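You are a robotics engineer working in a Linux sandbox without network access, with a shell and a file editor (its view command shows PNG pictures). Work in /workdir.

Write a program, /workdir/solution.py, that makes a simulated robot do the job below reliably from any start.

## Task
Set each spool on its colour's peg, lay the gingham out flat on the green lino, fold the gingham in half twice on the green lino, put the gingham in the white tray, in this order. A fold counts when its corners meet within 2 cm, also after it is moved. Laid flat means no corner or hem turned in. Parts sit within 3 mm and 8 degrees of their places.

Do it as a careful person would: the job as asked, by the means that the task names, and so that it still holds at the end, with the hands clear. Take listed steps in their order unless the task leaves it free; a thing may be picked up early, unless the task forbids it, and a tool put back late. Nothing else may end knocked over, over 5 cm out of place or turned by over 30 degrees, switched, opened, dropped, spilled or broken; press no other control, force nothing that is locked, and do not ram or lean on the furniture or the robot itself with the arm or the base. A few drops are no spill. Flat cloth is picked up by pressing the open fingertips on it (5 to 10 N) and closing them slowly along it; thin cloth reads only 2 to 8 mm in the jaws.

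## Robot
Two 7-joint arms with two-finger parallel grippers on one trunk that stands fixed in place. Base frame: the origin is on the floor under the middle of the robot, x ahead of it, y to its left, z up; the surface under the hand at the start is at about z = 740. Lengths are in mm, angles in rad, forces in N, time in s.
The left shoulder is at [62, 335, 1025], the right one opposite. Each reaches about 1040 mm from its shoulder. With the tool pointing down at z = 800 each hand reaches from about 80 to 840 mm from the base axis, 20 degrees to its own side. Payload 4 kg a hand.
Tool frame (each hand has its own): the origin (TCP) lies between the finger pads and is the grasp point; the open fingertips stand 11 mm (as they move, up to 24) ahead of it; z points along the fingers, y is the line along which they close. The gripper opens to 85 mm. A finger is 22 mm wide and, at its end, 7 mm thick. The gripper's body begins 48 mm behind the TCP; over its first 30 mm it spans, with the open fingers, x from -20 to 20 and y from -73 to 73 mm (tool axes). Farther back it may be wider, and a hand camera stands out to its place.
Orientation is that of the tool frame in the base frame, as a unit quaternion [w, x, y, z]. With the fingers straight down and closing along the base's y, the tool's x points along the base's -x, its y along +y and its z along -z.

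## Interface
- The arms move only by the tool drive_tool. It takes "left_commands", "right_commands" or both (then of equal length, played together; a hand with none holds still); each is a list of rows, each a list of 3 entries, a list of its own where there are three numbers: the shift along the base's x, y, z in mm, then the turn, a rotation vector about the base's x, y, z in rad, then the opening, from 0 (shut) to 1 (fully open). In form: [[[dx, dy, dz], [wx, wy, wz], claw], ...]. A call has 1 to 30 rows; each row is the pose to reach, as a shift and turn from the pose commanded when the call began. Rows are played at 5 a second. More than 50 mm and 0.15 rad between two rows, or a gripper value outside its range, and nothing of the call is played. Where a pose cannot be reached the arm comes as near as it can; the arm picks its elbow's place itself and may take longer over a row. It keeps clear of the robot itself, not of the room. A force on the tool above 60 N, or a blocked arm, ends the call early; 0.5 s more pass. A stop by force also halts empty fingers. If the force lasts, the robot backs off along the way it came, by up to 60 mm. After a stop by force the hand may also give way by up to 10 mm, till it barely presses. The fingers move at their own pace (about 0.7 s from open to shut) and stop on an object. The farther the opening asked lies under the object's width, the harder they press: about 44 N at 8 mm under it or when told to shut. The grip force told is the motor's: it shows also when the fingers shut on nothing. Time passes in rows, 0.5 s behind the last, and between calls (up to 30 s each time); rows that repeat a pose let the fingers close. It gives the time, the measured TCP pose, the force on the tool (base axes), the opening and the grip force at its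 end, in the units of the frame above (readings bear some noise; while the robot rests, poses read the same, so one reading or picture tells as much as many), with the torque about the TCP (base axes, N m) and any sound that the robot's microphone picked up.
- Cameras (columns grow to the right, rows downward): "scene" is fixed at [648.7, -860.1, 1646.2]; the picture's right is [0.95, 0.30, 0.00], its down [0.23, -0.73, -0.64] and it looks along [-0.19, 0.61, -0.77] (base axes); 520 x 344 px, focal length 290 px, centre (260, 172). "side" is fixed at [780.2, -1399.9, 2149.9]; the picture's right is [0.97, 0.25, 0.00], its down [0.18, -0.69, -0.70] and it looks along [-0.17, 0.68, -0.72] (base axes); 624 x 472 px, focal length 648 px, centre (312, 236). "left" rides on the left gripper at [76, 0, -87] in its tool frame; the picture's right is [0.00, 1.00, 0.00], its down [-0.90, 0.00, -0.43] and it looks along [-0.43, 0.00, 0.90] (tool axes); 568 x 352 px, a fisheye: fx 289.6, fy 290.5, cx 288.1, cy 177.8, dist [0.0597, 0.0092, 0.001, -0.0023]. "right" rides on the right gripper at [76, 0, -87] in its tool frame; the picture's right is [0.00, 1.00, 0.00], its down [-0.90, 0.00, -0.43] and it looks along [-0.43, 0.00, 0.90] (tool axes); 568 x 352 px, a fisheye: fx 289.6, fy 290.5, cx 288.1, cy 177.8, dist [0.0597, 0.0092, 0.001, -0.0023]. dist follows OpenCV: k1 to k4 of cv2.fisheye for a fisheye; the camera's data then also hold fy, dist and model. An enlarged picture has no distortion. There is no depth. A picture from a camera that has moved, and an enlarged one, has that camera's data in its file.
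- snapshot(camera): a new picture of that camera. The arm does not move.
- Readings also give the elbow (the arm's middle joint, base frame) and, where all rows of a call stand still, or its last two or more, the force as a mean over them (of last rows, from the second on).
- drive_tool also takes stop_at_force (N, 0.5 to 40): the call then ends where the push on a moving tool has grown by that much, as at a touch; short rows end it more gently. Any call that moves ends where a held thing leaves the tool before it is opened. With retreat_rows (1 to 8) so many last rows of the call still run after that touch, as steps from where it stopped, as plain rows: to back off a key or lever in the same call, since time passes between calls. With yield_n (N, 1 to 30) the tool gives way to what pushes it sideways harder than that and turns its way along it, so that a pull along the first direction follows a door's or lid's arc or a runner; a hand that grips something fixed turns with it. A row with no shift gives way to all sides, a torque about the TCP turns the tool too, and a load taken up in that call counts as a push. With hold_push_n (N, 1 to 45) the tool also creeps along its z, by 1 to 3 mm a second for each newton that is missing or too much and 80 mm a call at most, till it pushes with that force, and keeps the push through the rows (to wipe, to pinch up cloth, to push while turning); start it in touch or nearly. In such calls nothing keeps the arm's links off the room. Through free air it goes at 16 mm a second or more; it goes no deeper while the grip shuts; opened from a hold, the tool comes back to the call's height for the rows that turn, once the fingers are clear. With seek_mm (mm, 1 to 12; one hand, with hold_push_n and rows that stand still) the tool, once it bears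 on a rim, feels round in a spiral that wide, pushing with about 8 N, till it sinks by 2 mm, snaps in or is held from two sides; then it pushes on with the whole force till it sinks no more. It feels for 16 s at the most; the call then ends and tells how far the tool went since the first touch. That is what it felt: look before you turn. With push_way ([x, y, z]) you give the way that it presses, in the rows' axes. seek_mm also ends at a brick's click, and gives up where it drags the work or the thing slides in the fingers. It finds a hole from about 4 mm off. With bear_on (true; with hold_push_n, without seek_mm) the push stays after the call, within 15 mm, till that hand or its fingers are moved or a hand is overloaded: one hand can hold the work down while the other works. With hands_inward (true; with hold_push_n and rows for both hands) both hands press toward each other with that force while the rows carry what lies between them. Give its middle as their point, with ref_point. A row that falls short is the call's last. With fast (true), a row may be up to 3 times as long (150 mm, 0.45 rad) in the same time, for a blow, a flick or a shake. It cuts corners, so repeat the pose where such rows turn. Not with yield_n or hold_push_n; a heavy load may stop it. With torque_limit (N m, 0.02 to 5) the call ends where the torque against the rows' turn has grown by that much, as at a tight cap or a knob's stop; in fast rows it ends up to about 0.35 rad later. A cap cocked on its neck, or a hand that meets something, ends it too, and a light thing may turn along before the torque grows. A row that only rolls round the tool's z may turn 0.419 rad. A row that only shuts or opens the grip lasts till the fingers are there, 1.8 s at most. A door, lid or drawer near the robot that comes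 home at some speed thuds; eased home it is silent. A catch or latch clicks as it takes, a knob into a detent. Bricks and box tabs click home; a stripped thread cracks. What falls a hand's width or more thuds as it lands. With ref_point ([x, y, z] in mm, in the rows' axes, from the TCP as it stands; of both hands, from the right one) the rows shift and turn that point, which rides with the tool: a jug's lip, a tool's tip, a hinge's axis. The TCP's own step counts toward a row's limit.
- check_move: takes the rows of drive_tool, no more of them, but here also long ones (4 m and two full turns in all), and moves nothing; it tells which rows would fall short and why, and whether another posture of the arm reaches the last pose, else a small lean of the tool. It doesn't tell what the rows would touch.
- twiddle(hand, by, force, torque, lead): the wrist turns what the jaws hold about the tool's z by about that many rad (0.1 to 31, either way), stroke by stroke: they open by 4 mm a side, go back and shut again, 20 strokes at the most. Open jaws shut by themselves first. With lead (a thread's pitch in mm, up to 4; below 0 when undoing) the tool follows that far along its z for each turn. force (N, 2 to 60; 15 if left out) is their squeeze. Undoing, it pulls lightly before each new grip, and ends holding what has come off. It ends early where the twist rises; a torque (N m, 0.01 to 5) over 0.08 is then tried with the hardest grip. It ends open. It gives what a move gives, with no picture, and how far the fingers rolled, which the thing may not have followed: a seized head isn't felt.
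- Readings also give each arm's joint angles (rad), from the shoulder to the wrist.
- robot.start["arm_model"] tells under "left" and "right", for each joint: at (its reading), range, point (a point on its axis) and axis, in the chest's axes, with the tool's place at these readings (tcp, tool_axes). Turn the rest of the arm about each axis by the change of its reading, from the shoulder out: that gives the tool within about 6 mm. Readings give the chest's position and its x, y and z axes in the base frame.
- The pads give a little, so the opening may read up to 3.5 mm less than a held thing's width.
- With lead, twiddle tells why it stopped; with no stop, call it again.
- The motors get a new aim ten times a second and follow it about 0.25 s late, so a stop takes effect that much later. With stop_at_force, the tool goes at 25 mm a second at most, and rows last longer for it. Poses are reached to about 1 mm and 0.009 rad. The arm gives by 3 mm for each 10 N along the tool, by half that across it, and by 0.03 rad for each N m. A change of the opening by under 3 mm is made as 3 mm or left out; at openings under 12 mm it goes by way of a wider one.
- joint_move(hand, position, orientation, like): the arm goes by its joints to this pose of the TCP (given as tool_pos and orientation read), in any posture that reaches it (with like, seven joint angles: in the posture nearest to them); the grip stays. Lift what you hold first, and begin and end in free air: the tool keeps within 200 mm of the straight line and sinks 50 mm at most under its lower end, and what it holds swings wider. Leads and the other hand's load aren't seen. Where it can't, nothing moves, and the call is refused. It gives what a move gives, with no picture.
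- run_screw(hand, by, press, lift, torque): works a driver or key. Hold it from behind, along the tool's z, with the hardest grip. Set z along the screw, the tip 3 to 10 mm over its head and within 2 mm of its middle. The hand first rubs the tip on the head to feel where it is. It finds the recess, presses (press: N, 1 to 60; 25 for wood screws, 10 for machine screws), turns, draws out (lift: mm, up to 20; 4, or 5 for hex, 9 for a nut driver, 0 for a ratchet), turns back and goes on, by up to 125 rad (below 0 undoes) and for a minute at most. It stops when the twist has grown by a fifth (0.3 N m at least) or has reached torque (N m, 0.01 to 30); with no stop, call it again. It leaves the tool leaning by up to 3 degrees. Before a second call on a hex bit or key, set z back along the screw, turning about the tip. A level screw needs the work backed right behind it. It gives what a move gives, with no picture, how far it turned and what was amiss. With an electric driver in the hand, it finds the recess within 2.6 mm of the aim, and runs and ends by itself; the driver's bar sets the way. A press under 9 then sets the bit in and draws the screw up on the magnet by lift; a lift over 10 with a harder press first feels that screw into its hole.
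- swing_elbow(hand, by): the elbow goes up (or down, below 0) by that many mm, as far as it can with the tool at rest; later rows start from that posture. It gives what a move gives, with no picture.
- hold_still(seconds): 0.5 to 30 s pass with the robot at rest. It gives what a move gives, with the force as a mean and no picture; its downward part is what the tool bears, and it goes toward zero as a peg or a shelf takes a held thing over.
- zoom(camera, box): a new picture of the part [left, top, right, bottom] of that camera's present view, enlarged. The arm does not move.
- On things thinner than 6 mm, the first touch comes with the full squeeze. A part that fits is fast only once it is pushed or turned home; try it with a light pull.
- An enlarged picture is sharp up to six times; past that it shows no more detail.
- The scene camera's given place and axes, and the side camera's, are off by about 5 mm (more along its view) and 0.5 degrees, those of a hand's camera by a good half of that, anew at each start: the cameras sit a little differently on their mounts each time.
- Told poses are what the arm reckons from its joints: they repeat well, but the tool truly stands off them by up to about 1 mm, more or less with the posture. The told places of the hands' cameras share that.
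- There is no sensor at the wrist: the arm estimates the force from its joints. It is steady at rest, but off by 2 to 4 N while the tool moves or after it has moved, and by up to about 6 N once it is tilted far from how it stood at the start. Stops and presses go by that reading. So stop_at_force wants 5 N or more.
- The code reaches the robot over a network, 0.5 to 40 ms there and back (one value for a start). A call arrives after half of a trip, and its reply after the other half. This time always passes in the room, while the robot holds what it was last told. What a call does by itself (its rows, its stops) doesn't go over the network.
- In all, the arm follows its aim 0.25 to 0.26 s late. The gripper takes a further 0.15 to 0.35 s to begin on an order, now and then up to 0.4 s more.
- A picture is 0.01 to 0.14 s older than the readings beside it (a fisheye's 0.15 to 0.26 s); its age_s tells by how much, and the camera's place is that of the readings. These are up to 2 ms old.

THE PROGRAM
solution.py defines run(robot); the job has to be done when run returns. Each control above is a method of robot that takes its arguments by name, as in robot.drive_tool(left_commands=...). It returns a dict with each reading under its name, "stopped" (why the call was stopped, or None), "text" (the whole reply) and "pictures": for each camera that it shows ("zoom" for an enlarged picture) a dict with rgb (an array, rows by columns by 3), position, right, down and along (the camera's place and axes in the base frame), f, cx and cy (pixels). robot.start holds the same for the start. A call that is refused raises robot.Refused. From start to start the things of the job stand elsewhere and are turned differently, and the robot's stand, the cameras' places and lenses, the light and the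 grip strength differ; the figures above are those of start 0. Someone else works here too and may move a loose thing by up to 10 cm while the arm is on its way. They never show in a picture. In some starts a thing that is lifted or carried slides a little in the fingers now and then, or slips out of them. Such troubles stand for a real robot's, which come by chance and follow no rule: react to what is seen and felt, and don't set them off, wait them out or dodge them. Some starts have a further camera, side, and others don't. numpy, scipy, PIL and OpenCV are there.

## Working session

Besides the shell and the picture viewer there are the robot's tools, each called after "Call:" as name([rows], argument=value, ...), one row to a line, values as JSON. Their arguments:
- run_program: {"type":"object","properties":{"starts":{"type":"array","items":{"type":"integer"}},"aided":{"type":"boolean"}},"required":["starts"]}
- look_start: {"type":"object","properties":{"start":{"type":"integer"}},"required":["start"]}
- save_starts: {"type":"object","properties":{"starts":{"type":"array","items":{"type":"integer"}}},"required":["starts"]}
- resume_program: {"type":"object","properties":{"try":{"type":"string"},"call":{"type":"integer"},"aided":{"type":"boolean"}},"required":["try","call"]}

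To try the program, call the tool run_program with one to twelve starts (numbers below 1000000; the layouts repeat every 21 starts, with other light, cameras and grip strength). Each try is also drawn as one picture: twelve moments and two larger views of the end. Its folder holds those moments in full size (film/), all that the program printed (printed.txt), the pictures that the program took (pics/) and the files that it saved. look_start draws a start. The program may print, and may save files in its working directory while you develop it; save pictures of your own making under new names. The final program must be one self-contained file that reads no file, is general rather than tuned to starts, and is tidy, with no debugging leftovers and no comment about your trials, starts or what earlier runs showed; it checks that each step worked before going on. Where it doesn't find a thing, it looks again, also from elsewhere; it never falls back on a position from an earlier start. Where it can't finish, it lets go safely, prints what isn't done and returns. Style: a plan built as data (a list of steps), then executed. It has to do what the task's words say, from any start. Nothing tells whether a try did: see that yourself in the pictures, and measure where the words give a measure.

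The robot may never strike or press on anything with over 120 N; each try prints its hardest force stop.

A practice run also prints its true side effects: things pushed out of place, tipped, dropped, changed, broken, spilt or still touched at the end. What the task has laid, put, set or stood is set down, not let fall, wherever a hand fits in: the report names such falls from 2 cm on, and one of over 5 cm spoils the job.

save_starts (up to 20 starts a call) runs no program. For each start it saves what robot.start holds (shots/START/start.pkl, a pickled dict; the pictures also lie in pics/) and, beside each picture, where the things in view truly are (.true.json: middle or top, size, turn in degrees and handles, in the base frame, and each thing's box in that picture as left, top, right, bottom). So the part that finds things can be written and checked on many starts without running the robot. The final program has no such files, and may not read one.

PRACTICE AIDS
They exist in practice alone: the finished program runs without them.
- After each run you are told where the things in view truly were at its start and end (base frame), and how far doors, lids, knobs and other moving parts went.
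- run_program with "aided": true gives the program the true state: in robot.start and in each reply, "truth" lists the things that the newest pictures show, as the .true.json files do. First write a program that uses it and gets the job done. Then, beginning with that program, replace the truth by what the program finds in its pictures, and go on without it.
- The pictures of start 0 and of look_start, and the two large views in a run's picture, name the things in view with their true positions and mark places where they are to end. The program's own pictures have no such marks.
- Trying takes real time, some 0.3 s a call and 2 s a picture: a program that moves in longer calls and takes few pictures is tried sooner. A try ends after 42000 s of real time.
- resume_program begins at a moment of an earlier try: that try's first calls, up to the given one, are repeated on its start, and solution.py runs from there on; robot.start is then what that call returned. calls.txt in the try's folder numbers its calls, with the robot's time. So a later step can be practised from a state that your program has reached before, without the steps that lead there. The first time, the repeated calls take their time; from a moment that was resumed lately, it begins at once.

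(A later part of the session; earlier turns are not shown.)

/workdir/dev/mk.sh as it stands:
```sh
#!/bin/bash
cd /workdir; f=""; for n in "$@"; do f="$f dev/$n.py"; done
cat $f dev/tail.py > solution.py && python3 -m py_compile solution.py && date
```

```bash
cd /workdir; wc -l dev/*.py; cat dev/all.sh
```

```text
    78 dev/base.py
   169 dev/bench.py
    25 dev/cal.py
    50 dev/cal2.py
    41 dev/cal3.py
    24 dev/clog.py
   324 dev/cloth.py
   257 dev/cloth_v1.py
   295 dev/cloth_v2.py
    38 dev/cs.py
    63 dev/dbg.py
    26 dev/e1.py
    20 dev/e10.py
    17 dev/e11.py
     6 dev/e12.py
    11 dev/e13.py
    14 dev/e14.py
    31 dev/e15.py
    16 dev/e16.py
    30 dev/e17.py
    18 dev/e18.py
    19 dev/e19.py
    21 dev/e2.py
    25 dev/e20.py
    10 dev/e21.py
    10 dev/e23.py
     6 dev/e24.py
    10 dev/e25.py
     7 dev/e26.py
     6 dev/e27.py
    12 dev/e28.py
    25 dev/e29.py
    24 dev/e3.py
    26 dev/e30.py
    11 dev/e31.py
    31 dev/e32.py
    21 dev/e33.py
     8 dev/e34.py
    13 dev/e35.py
    31 dev/e36.py
    18 dev/e37.py
    33 dev/e38.py
    25 dev/e4.py
    24 dev/e5.py
    25 dev/e6.py
    26 dev/e7.py
    13 dev/e8.py
    16 dev/e9.py
    17 dev/ears.py
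   178 dev/fold.py
    83 dev/fold_v1.py
   171 dev/fold_v2.py
    11 dev/full.py
    12 dev/held.py
    14 dev/lay.py
    29 dev/log.py
    19 dev/mont.py
   185 dev/motion.py
     1 dev/noS.py
     6 dev/pj.py
    44 dev/plan.py
   286 dev/see.py
   112 dev/seecloth.py
    61 dev/seecloth_v1.py
    15 dev/seq.py
   264 dev/spools.py
    24 dev/sum.py
    18 dev/t1.py
     6 dev/t2.py
    20 dev/t3.py
    17 dev/t4.py
    10 dev/tail.py
    68 dev/tray.py
    20 dev/w.py
    21 dev/x.py
    37 dev/y.py
     9 dev/z.py
  3807 total
#!/bin/bash
/workdir/dev/mk.sh motion see seecloth bench spools tray cloth fold plan log clog x full "$@"
```

```bash
cd /workdir; cat dev/motion.py
```

```text
import collections
import contextlib
import itertools

import cv2
import numpy as np
from scipy.spatial.transform import Rotation

HANDS = ("left", "right")
SHOULDER = {"left": np.array([62.0, 335.0, 1025.0]), "right": np.array([62.0, -335.0, 1025.0])}
UPPER_ARM, FOREARM, HAND_LENGTH = 421.0, 314.0, 310.0
FULL_OPENING = 85.0
DOWN = np.diag([-1.0, 1.0, -1.0])
CAMERA_AT = np.array([76.0, 0.0, -87.0])
UP = np.array([0.0, 0.0, 1.0])


def norm(v):
    return float(np.linalg.norm(v))


def unit(v):
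    v = np.asarray(v, float)
    return v / max(norm(v), 1e-9)


def at(xy, z):
    return np.array([xy[0], xy[1], z], float)


def heading(v):
    return float(np.arctan2(v[1], v[0]))


def toward(angle):
    return np.array([np.cos(angle), np.sin(angle)])


def across(v):
    return np.array([-v[1], v[0]], float)


def wrap(angle, period=2 * np.pi):
    return (angle + period / 2) % period - period / 2


def rotation(vector):
    return Rotation.from_rotvec(vector).as_matrix()


def other(hand):
    return HANDS[hand == "left"]


def side_of(hand):
    return np.sign(SHOULDER[hand][1])


def tip_ahead(width):
    """How far the fingertips stand ahead of the TCP at this opening."""
    return float(np.sqrt(57.15 ** 2 - (width / 2 - 4.9) ** 2) - 32.8)


class Pose:
    """A hand's place, its yaw (not wrapped), the way and angle its tips lean, and its opening."""

    def __init__(self, p, yaw, lean=(0.0, 0.0), width=FULL_OPENING):
        self.p, self.yaw = np.array(p, float), float(yaw)
        self.lean, self.width = np.array(lean, float), float(width)

    @property
    def axes(self):
        return rotation([self.lean[1], -self.lean[0], 0]) @ rotation([0, 0, self.yaw]) @ DOWN

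    def but(self, **changes):
        return Pose(**{**vars(self), **changes})

    def shifted(self, shift):
        return self.but(p=self.p + shift)

    def blend(self, goal, t):
        return Pose(**{k: v + t * (vars(goal)[k] - v) for k, v in vars(self).items()})


def split_axes(axes):
    """The yaw and lean of a tool frame."""
    z = axes[:, 2]
    lean = unit(z[:2]) * np.arccos(np.clip(-z[2], -1, 1))
    upright = rotation([lean[1], -lean[0], 0]).T @ axes
    return heading(-upright[:, 0]), lean


def mid_yaw(hand, p):
    """The yaw at which the wrist's last joint stands in the middle of its range."""
    return heading(np.asarray(p)[:2] - SHOULDER[hand][:2]) + np.pi


def easy_yaw(hand, p, yaw, period=np.pi):
    """Of the yaws that are alike, the one that leaves the wrist most room."""
    middle = mid_yaw(hand, p)
    return middle + wrap(yaw - middle, period)


def in_reach(hand, pose, margin=30.0):
    z = pose.axes[:, 2]
    arm = pose.p - HAND_LENGTH * z - SHOULDER[hand]
    d = norm(arm)
    if not 265 < d < UPPER_ARM + FOREARM - margin:
        return False
    along = (d * d + UPPER_ARM ** 2 - FOREARM ** 2) / (2 * d)
    elbow = along * arm / d + np.sqrt(UPPER_ARM ** 2 - along ** 2) * unit(UP - arm * arm[2] / d ** 2)
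    return unit(arm - elbow) @ z > np.cos(1.9)


def reachable(hand, pose):
    """The pose, with the tips leaning away from the shoulder as far as the arm needs."""
    outward = unit(pose.p[:2] - SHOULDER[hand][:2])
    for angle in np.arange(0, 1.3, 0.03):
        trial = pose.but(lean=pose.lean + angle * outward)
        if in_reach(hand, trial):
            return trial
    return pose


class Arms:
    """Moves the hands through absolute poses."""

    def __init__(self, robot):
        self.robot, self.last = robot, robot.start
        self.asked = {h: 0.0 if self.last[h + "_finger_force"] > 5 else self.opening(h) for h in HANDS}

    def opening(self, hand):
        return min(float(self.last[hand + "_gripper_width"]), FULL_OPENING)

    def force(self, hand):
        return np.array(self.last[hand + "_force"], float)

    def pose(self, hand):
        w, x, y, z = self.last[hand + "_orientation"]
        yaw, lean = split_axes(Rotation.from_quat([x, y, z, w]).as_matrix())
        p = self.last[hand + "_tool_pos"]
        roll = self.last[hand + "_joint angles"][6] * (1 if hand == "left" else -1)
        guess = mid_yaw(hand, p) - roll
        return Pose(p, guess + wrap(yaw - guess), lean, self.asked[hand])

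    def move(self, paths, step=45.0, turn=0.14, **options):
        """Takes each hand through its list of poses; the lists are equally long and played together."""
        now = {h: self.pose(h) for h in paths}
        rows = {h: [] for h in paths}
        for goals in zip(*paths.values()):
            legs = [(now[h], goal) for h, goal in zip(paths, goals)]
            count = max(self.rows_needed(a, b, step, turn) for a, b in legs)
            for h, (a, b) in zip(paths, legs):
                rows[h] += [a.blend(b, (i + 1) / count) for i in range(count)]
                now[h] = b
        for first in range(0, len(next(iter(rows.values()))), 30):
            part = {h: rows[h][first:first + 30] for h in paths}
            self.last = self.robot.drive_tool(**{h + "_commands": self.encode(h, part[h]) for h in paths}, **options)
            self.asked.update({h: part[h][-1].width for h in paths})
            if self.last["stopped"]:
                return False
            if "hold_push_n" not in options and any(norm(self.pose(h).p - part[h][-1].p) > 8 for h in paths):
                return False
        return True

    @staticmethod
    def rows_needed(a, b, step, turn):
        tilt, roll = norm(b.lean - a.lean), abs(b.yaw - a.yaw)
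        upright = max(norm(a.lean), norm(b.lean)) < 0.5
        angle = np.hypot(tilt, roll) * 1.05 if upright else tilt + roll
        return int(max(1, np.ceil(norm(b.p - a.p) / step), np.ceil(angle / turn)))

    def encode(self, hand, poses):
        base = self.pose(hand)
        return [[(q.p - base.p).tolist(), Rotation.from_matrix(q.axes @ base.axes.T).as_rotvec().tolist(),
                 float(np.clip(q.width / FULL_OPENING, 0, 1))] for q in poses]

    def go(self, hand, *poses, **options):
        return self.move({hand: poses}, **options)

    def grip(self, widths):
        self.move({h: [self.pose(h).but(width=w)] for h, w in widths.items()})

    def rest(self, seconds=0.5):
        self.last = self.robot.hold_still(seconds=seconds)
```

```bash
cd /workdir; cat dev/cloth.py
```

```text
# ---------------------------------------------------------------- the cloth

PINCH_WIDTH, PINCH_PUSH = 40.0, 6.0
INWARD_DRAG = 24.0
GOOD_CORNER = 0.3


def yaw_along(hand, way):
    """The yaw at which the fingers close along this way, so that it points to the other hand at a yaw of pi."""
    return np.pi + wrap(heading(way) + side_of(hand) * np.pi / 2)


def over_table(xy, yaw, width=PINCH_WIDTH):
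    return Pose(at(xy, TABLE + tip_ahead(width) + 7), yaw, width=width)


def hem_pose(hand, hem):
    """The pose just over the cloth in which the fingers close along the hem."""
    return over_table(hem.xy + FROM_HEM * hem.inward, yaw_along(hand, hem.along))


def can_pinch(hand, pose):
    return in_reach(hand, pose, 20) and abs(pose.yaw - mid_yaw(hand, pose.p)) < 2.6


def arms_apart(poses):
    """How far each hand is from the other arm, seen from above."""
    return min(np.linalg.norm(np.linspace(SHOULDER[hand], poses[hand].p, 40)[:, :2] - poses[other(hand)].p[:2], axis=1).min()
               for hand in HANDS)


class Cloth:
    """Lays the gingham out flat."""

    def __init__(self, bench, tray):
        self.bench, self.arms, self.tray = bench, bench.arms, tray
        self.place = self.strip = self.near_end = self.far_end = self.wood = self.sheet = None
        self.last_way = 1

    def choose_place(self):
        """Looks the table over and finds the widest strip of free lino."""
        self.bench.survey()
        view, lino = self.bench.table, self.bench.lino
        cloth = view.gingham()
        bare = view.grown(view.grown(view.lino | view.grown(cloth, 12), 12), -12)
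        ys, x = view.xy[:, 0, 1], 510.0
        blocked = ys[np.any(~bare & (abs(view.xy[..., 0] - x) < SIDE / 2), 1)]
        room = abs(ys[:, None] - blocked).min(1) - SIDE / 2
        y = ys[np.argmax(np.minimum(room, 50) - 0.1 * abs(ys))]
        self.place, self.strip = np.array([x, y]), (blocked[blocked < y].max(), blocked[blocked > y].min())
        self.near_end, self.far_end = view.xy[lino, 0].min(), min(view.xy[lino, 0].max() - 45, 780)
        if self.wood is None:
            self.wood = view.grown(view.grown(~view.lino & ~view.grown(cloth, 20), -3), 4)
        print(stamp(), "place", self.place, self.strip, self.near_end, self.far_end)  # dev

    def make_room(self):
        """Slides the tray a little way off if the cloth would hardly fit beside it."""
        self.choose_place()
        self.tray.find()
        lacking = SIDE + 85 - (self.strip[1] - self.strip[0])
        if lacking > 15 and not self.tray.slid:
            self.tray.slide(min(lacking, TRAY_PLAY))
            self.tray.find()
            self.wood = None
            self.choose_place()
        print(stamp(), "tray", self.tray.middle, np.degrees(heading(self.tray.way)), TRUTH.get("white tray"))  # dev

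    def read(self, pictures, middle, half=330):
        view = Map(pictures, TABLE + 2, middle, half)
        outlines = view.outlines(view.gingham(self.bench.table.at(self.wood, view.xy) > 0.5))
        if not outlines or area(outlines[0]) < 50 ** 2:
            raise Trouble("the gingham is not in sight")
        corners = find_corners(view, outlines[0])
        show(view, outlines[0], corners)  # dev
        return outlines[0], corners

    def inspect(self, middle):
        """The outline and corners of the cloth that lies about there, seen with both hands."""
        return self.read(self.bench.look_with_both([middle + [0, 115 * side_of(h)] for h in HANDS], 470), middle)

    def find(self):
        """The outline and corners of the cloth, wherever on the table it lies."""
        with contextlib.suppress(Trouble):
            outline, corners = self.inspect(self.place)
            if abs(outline - self.place).max() < 300:
                return outline, corners
        self.choose_place()
        return self.read(self.bench.overview, (540, -85), np.array([400, 640]))

    def bear(self, paths, push):
        """Takes the hands through these poses while they press down."""
        self.arms.move(paths, step=8, hold_push_n=push, push_way=[0, 0, -1])

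    def press(self, hands, push):
        self.bear({hand: [self.arms.pose(hand).shifted(-4 * UP)] * 4 for hand in hands}, push)

    def pinch(self, poses, slack=0.0):
        """Presses the open fingertips on the cloth, gathers some slack between the hands, shuts and lifts a little."""
        arms = self.arms
        self.bench.travel_both(poses)
        self.press(poses, PINCH_PUSH)
        if slack:
            self.bear({hand: [arms.pose(hand).shifted(slack * unit(poses[other(hand)].p - poses[hand].p))]
                       for hand in poses}, PINCH_PUSH)
        self.bear({hand: [arms.pose(hand).but(width=0)] for hand in poses}, PINCH_PUSH)
        arms.move({hand: [arms.pose(hand).shifted(25 * UP)] for hand in poses})
        state("pinched")  # dev
        self.check_hold(poses)

    def check_hold(self, hands):
        if any(self.arms.opening(hand) < 0.7 for hand in hands):
            raise Trouble("the cloth is not in the fingers")

    def take_hems(self, hems):
        """Looks at each hand's place on a hem from close by and pinches it."""
        self.bench.travel_both({hand: eye_pose(hand, hem.xy, 240, hem_pose(hand, hem).yaw) for hand, hem in hems.items()})
        poses = {}
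        for hand, hem in hems.items():
            found = [h for c in self.read([self.bench.picture(hand)], hem.xy, 130)[1] for h in c.hems
                     if norm(h.xy - hem.xy) < 25 and h.along @ hem.along > 0.7]
            if not found:
                raise Trouble("a corner is no longer where it was seen")
            poses[hand] = hem_pose(hand, min(found, key=lambda h: norm(h.xy - hem.xy)))
        self.pinch(poses, (PINCH_WIDTH / 2 + 2) * (len(poses) - 1))

    def release(self, hands):
        self.arms.grip({hand: PINCH_WIDTH for hand in hands})
        self.bench.move({hand: [self.arms.pose(hand).shifted(55 * UP)] for hand in hands}, step=20)
        state("released")  # dev

    def let_go(self):
        """Lowers whatever the hands still hold, opens them and lifts them clear."""
        for hand in HANDS:
            if self.arms.asked[hand] == 0:
                if self.arms.opening(hand) > 0.7:
                    now = self.arms.pose(hand)
                    self.arms.go(hand, reachable(hand, now.but(p=at(now.p, min(now.p[2], TABLE + 105)))), step=30)
                self.arms.grip({hand: 50})
        for hand in HANDS:
            now = self.arms.pose(hand)
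            self.arms.go(hand, within_reach(hand, now.but(p=at(now.p, max(now.p[2], CLEAR_Z + 100)))))
        self.bench.go_home()

    def lane(self, hand):
        return self.place + [-200, -130 * side_of(hand)], self.place + [165, 25 + 180 * side_of(hand)]

    def trail(self, hand):
        """Lifts the held cloth till it hangs free and lays it out behind the hand."""
        self.bench.park(other(hand))
        first, last = self.lane(hand)
        now, yaw = self.arms.pose(hand), yaw_along(hand, first - last)
        lift = [now.but(p=at(now.p, TABLE + 200)), Pose(at((now.p[:2] + self.place) / 2, TABLE + 450), now.yaw, width=0),
                Pose(at(first, TABLE + 470), yaw, width=0)]
        self.bench.go(hand, *[reachable(hand, pose) for pose in lift], step=35)
        self.arms.rest(1.0)
        lay = [Pose(at(first + t * (last - first), TABLE + z), yaw, width=0) for t, z in ((0.35, 300), (0.7, 130), (1, 60))]
        self.bench.go(hand, *[reachable(hand, pose) for pose in lay], step=28)
        state("trailed")  # dev
        self.check_hold([hand])

    def shake_out(self, outline):
        """Takes the heap by its top and draws it out, so that a corner trails behind."""
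        middle = centroid(outline)
        hand = min(HANDS, key=lambda h: norm(middle - SHOULDER[h][:2]))
        self.bench.park(other(hand))
        for height in (50, 36):
            pose = reachable(hand, Pose(at(middle, TABLE + height), mid_yaw(hand, middle), width=50))
            self.bench.travel(hand, pose)
            self.arms.grip({hand: 0})
            state("heap")  # dev
            if self.arms.opening(hand) > 1:
                break
        else:
            self.pinch({hand: reachable(hand, over_table(middle, mid_yaw(hand, middle)))})
        self.trail(hand)
        return hand

    def abreast(self, middle, z, gap, yaws=None, turn=np.pi / 2):
        """Poses of the shut hands that far apart on a level line."""
        poses = {hand: Pose(at(middle + side_of(hand) * gap / 2 * toward(turn), TABLE + z),
                            yaws[hand] if yaws else np.pi, width=0) for hand in HANDS}
        return {hand: reachable(hand, within_reach(hand, pose)) for hand, pose in poses.items()}

    def move_abreast(self, stages, **options):
        self.bench.move({hand: [stage[hand] for stage in stages] for hand in HANDS}, **options)

    def gap(self):
        return norm(self.arms.pose("left").p - self.arms.pose("right").p)

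    def hang(self, goal, height, yaws=None):
        """Lifts the cloth by both hands and brings them side by side over the goal."""
        now = {hand: self.arms.pose(hand) for hand in HANDS}
        line, middle = now["left"].p - now["right"].p, (now["left"].p + now["right"].p)[:2] / 2
        turn = wrap(np.pi / 2 - heading(line))
        self.move_abreast([self.abreast(middle + t * (goal - middle), z * height, norm(line[:2]) - 4,
                                        {h: now[h].yaw + t * ((yaws[h] if yaws else np.pi) - now[h].yaw) for h in HANDS},
                                        heading(line) + t * turn)
                           for t, z in ((0, 0.33), (0.2, 0.66), (0.5, 0.95), (0.75, 1), (1, 1))], step=35)

    def draw_taut(self, middle, height, most):
        """Draws the hands apart till the cloth between them is taut; tells how far apart they are then."""
        for _ in range(4):
            goal = self.abreast(middle, height, max(self.gap(), most))
            free = self.arms.move({hand: [goal[hand]] for hand in HANDS}, stop_at_force=7)
            pull = (self.arms.force("right") - self.arms.force("left"))[1] / 2
            print("  stretch", round(self.gap()), round(pull, 1))  # dev
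            if free or pull > 2.5:
                break
        state("taut")  # dev
        self.check_hold(HANDS)
        return self.gap() - (0 if free else 7)

    def spread(self, way, most):
        """Hangs the cloth between the hands and lays it down behind them, going that way along x."""
        end = self.place[0] + way * (SIDE / 2 - FROM_HEM - 8)
        start = np.clip(end - way * 470, 205, self.far_end)
        self.hang(np.array([start, self.place[1]]), 385)
        gap = self.draw_taut(np.array([start, self.place[1]]), 385, most)
        aside = max(gap - SIDE, 0) / 2
        self.move_abreast([self.abreast(np.array([x, self.place[1] + y]), z, gap) for x, y, z in
                           ((start, 0, 368), (start + way * 100, 0, 316), (end - way * 45, aside, 64), (end, aside, 59))],
                          step=25)
        state("laid")  # dev
        return gap

    def smooth_out(self, way, gap):
        """Lowers the held hem so that its ends fall outward, and strokes the two pleats flat."""
        arms = self.arms
        middle = self.place + [way * (SIDE / 2 - FROM_HEM), 0]
        self.move_abreast([self.abreast(middle, 29, gap - 2 * INWARD_DRAG)], step=12)
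        state("lowered")  # dev
        self.press(HANDS, 4)
        outward = INWARD_DRAG + PINCH_WIDTH / 2 - 2
        self.bear({hand: [arms.pose(hand).but(width=PINCH_WIDTH).shifted([0, side_of(hand) * outward, 0])]
                   for hand in HANDS}, 4)
        self.bench.move({hand: [arms.pose(hand).shifted(55 * UP)] for hand in HANDS}, step=20)
        state("smoothed")  # dev

    def next_corner(self, holder, aim):
        """Takes, with the free hand, the best corner of the cloth that trails behind the holder."""
        free, held = other(holder), self.arms.pose(holder)
        yaw = yaw_along(free, held.p[:2] - aim)
        options = []
        for corner in self.read([self.bench.look(free, aim, 430, yaw + np.pi / 2, WIDE)], aim, 300)[1]:
            distance = norm(corner.xy - held.p[:2])
            for hem in corner.hems:
                pose = hem_pose(free, hem)
                if can_pinch(free, pose) and arms_apart({free: pose, holder: held}) > 165:
                    merit = min(corner.quality, 0.45) + 0.2 * (240 < distance < 345) * (corner.quality > 0.15)
                    options.append((merit + distance / 4000 + 0.02 * hem.along @ unit(held.p[:2] - hem.xy), corner, hem))
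        if not options:
            raise Trouble("no second corner is free")
        _, corner, hem = max(options, key=lambda option: option[0])
        print("  next", corner.xy, round(corner.quality, 2), round(norm(corner.xy - held.p[:2])))  # dev
        self.take_hems({free: hem})
        return corner

    def open_out(self, holder, by_corner):
        """Opens the trailing cloth out, taking corner after corner with the free hand till two of them share a hem."""
        aim = np.mean(self.lane(holder), 0) + [-50, -45 * side_of(holder)]
        for _ in range(5):
            self.next_corner(holder, aim)
            if by_corner:
                gap = self.spread(1, 440)
                if gap < 350:
                    break
                aim = self.place + [-40, 0]
            self.release([holder])
            holder = other(holder)
            if not by_corner:
                self.trail(holder)
                by_corner, aim = True, np.mean(self.lane(holder), 0) + [-50, -45 * side_of(holder)]
        self.release([hand for hand in HANDS if self.arms.asked[hand] == 0])

    def best_pair(self, outline, corners):
        """Places near the ends of one hem that the hands can take together; or None."""
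        pairs, open_share = [], area(outline) / SIDE ** 2
        for left, right in itertools.permutations(corners, 2):
            line, hems = left.xy - right.xy, {"left": left.hem_toward(right.xy), "right": right.hem_toward(left.xy)}
            poses = {hand: hem_pose(hand, hem) for hand, hem in hems.items()}
            shared = min(hems["right"].along @ unit(line), -hems["left"].along @ unit(line),
                         hems["left"].inward @ hems["right"].inward) > 0.85
            quality = min(left.quality, right.quality)
            if shared and 270 < norm(line) < SIDE + 20 and unit(line)[1] > 0.6 and (quality > 0.2 or open_share > 0.65) \
                    and all(can_pinch(hand, poses[hand]) for hand in HANDS):
                pairs.append((quality + min(norm(line), SIDE) / 100 + 0.3 * self.last_way * hems["left"].inward[0], hems))
        return max(pairs, key=lambda pair: pair[0])[1] if pairs else None

    def lay_flat(self):
        """Spreads the cloth by a hem again and again; where that gains nothing, opens it out anew from a corner."""
        self.last_way, widest, idle = 1, 0, 0
        for attempt in range(14):
            outline, corners = self.find()
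            self.sheet = Sheet(outline)
            print("  sheet", self.sheet.sides, round(self.sheet.flaw, 1), round(self.sheet.area / SIDE ** 2, 3))  # dev
            if self.sheet.is_flat():
                return
            idle = 0 if self.sheet.area > 1.015 * widest else idle + 1
            widest = max(widest, self.sheet.area)
            pair = self.best_pair(outline, corners) if idle < (2 if widest < 0.95 * SIDE ** 2 else 4) else None
            singles = [(hand, hem) for c in corners if c.quality > GOOD_CORNER for hem in c.hems
                       for hand in sorted(HANDS, key=lambda h: -side_of(h) * (c.xy - self.place)[1])
                       if can_pinch(hand, hem_pose(hand, hem))]
            try:
                if pair:
                    self.last_way = way = -np.sign(pair["left"].inward[0])
                    self.take_hems(pair)
                    self.smooth_out(way, self.spread(way, self.gap() + 25))
                    continue
                self.last_way, widest = 1, 0
                if singles:
                    hand, hem = singles[attempt % len(singles) if idle else 0]
                    self.bench.park(other(hand))
                    self.take_hems({hand: hem})
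                    self.trail(hand)
                    self.open_out(hand, True)
                else:
                    self.open_out(self.shake_out(outline), False)
            except Trouble as trouble:
                print(f"gingham: {trouble}; looking again")
                self.let_go()
        raise Trouble("the gingham does not lie flat")
```

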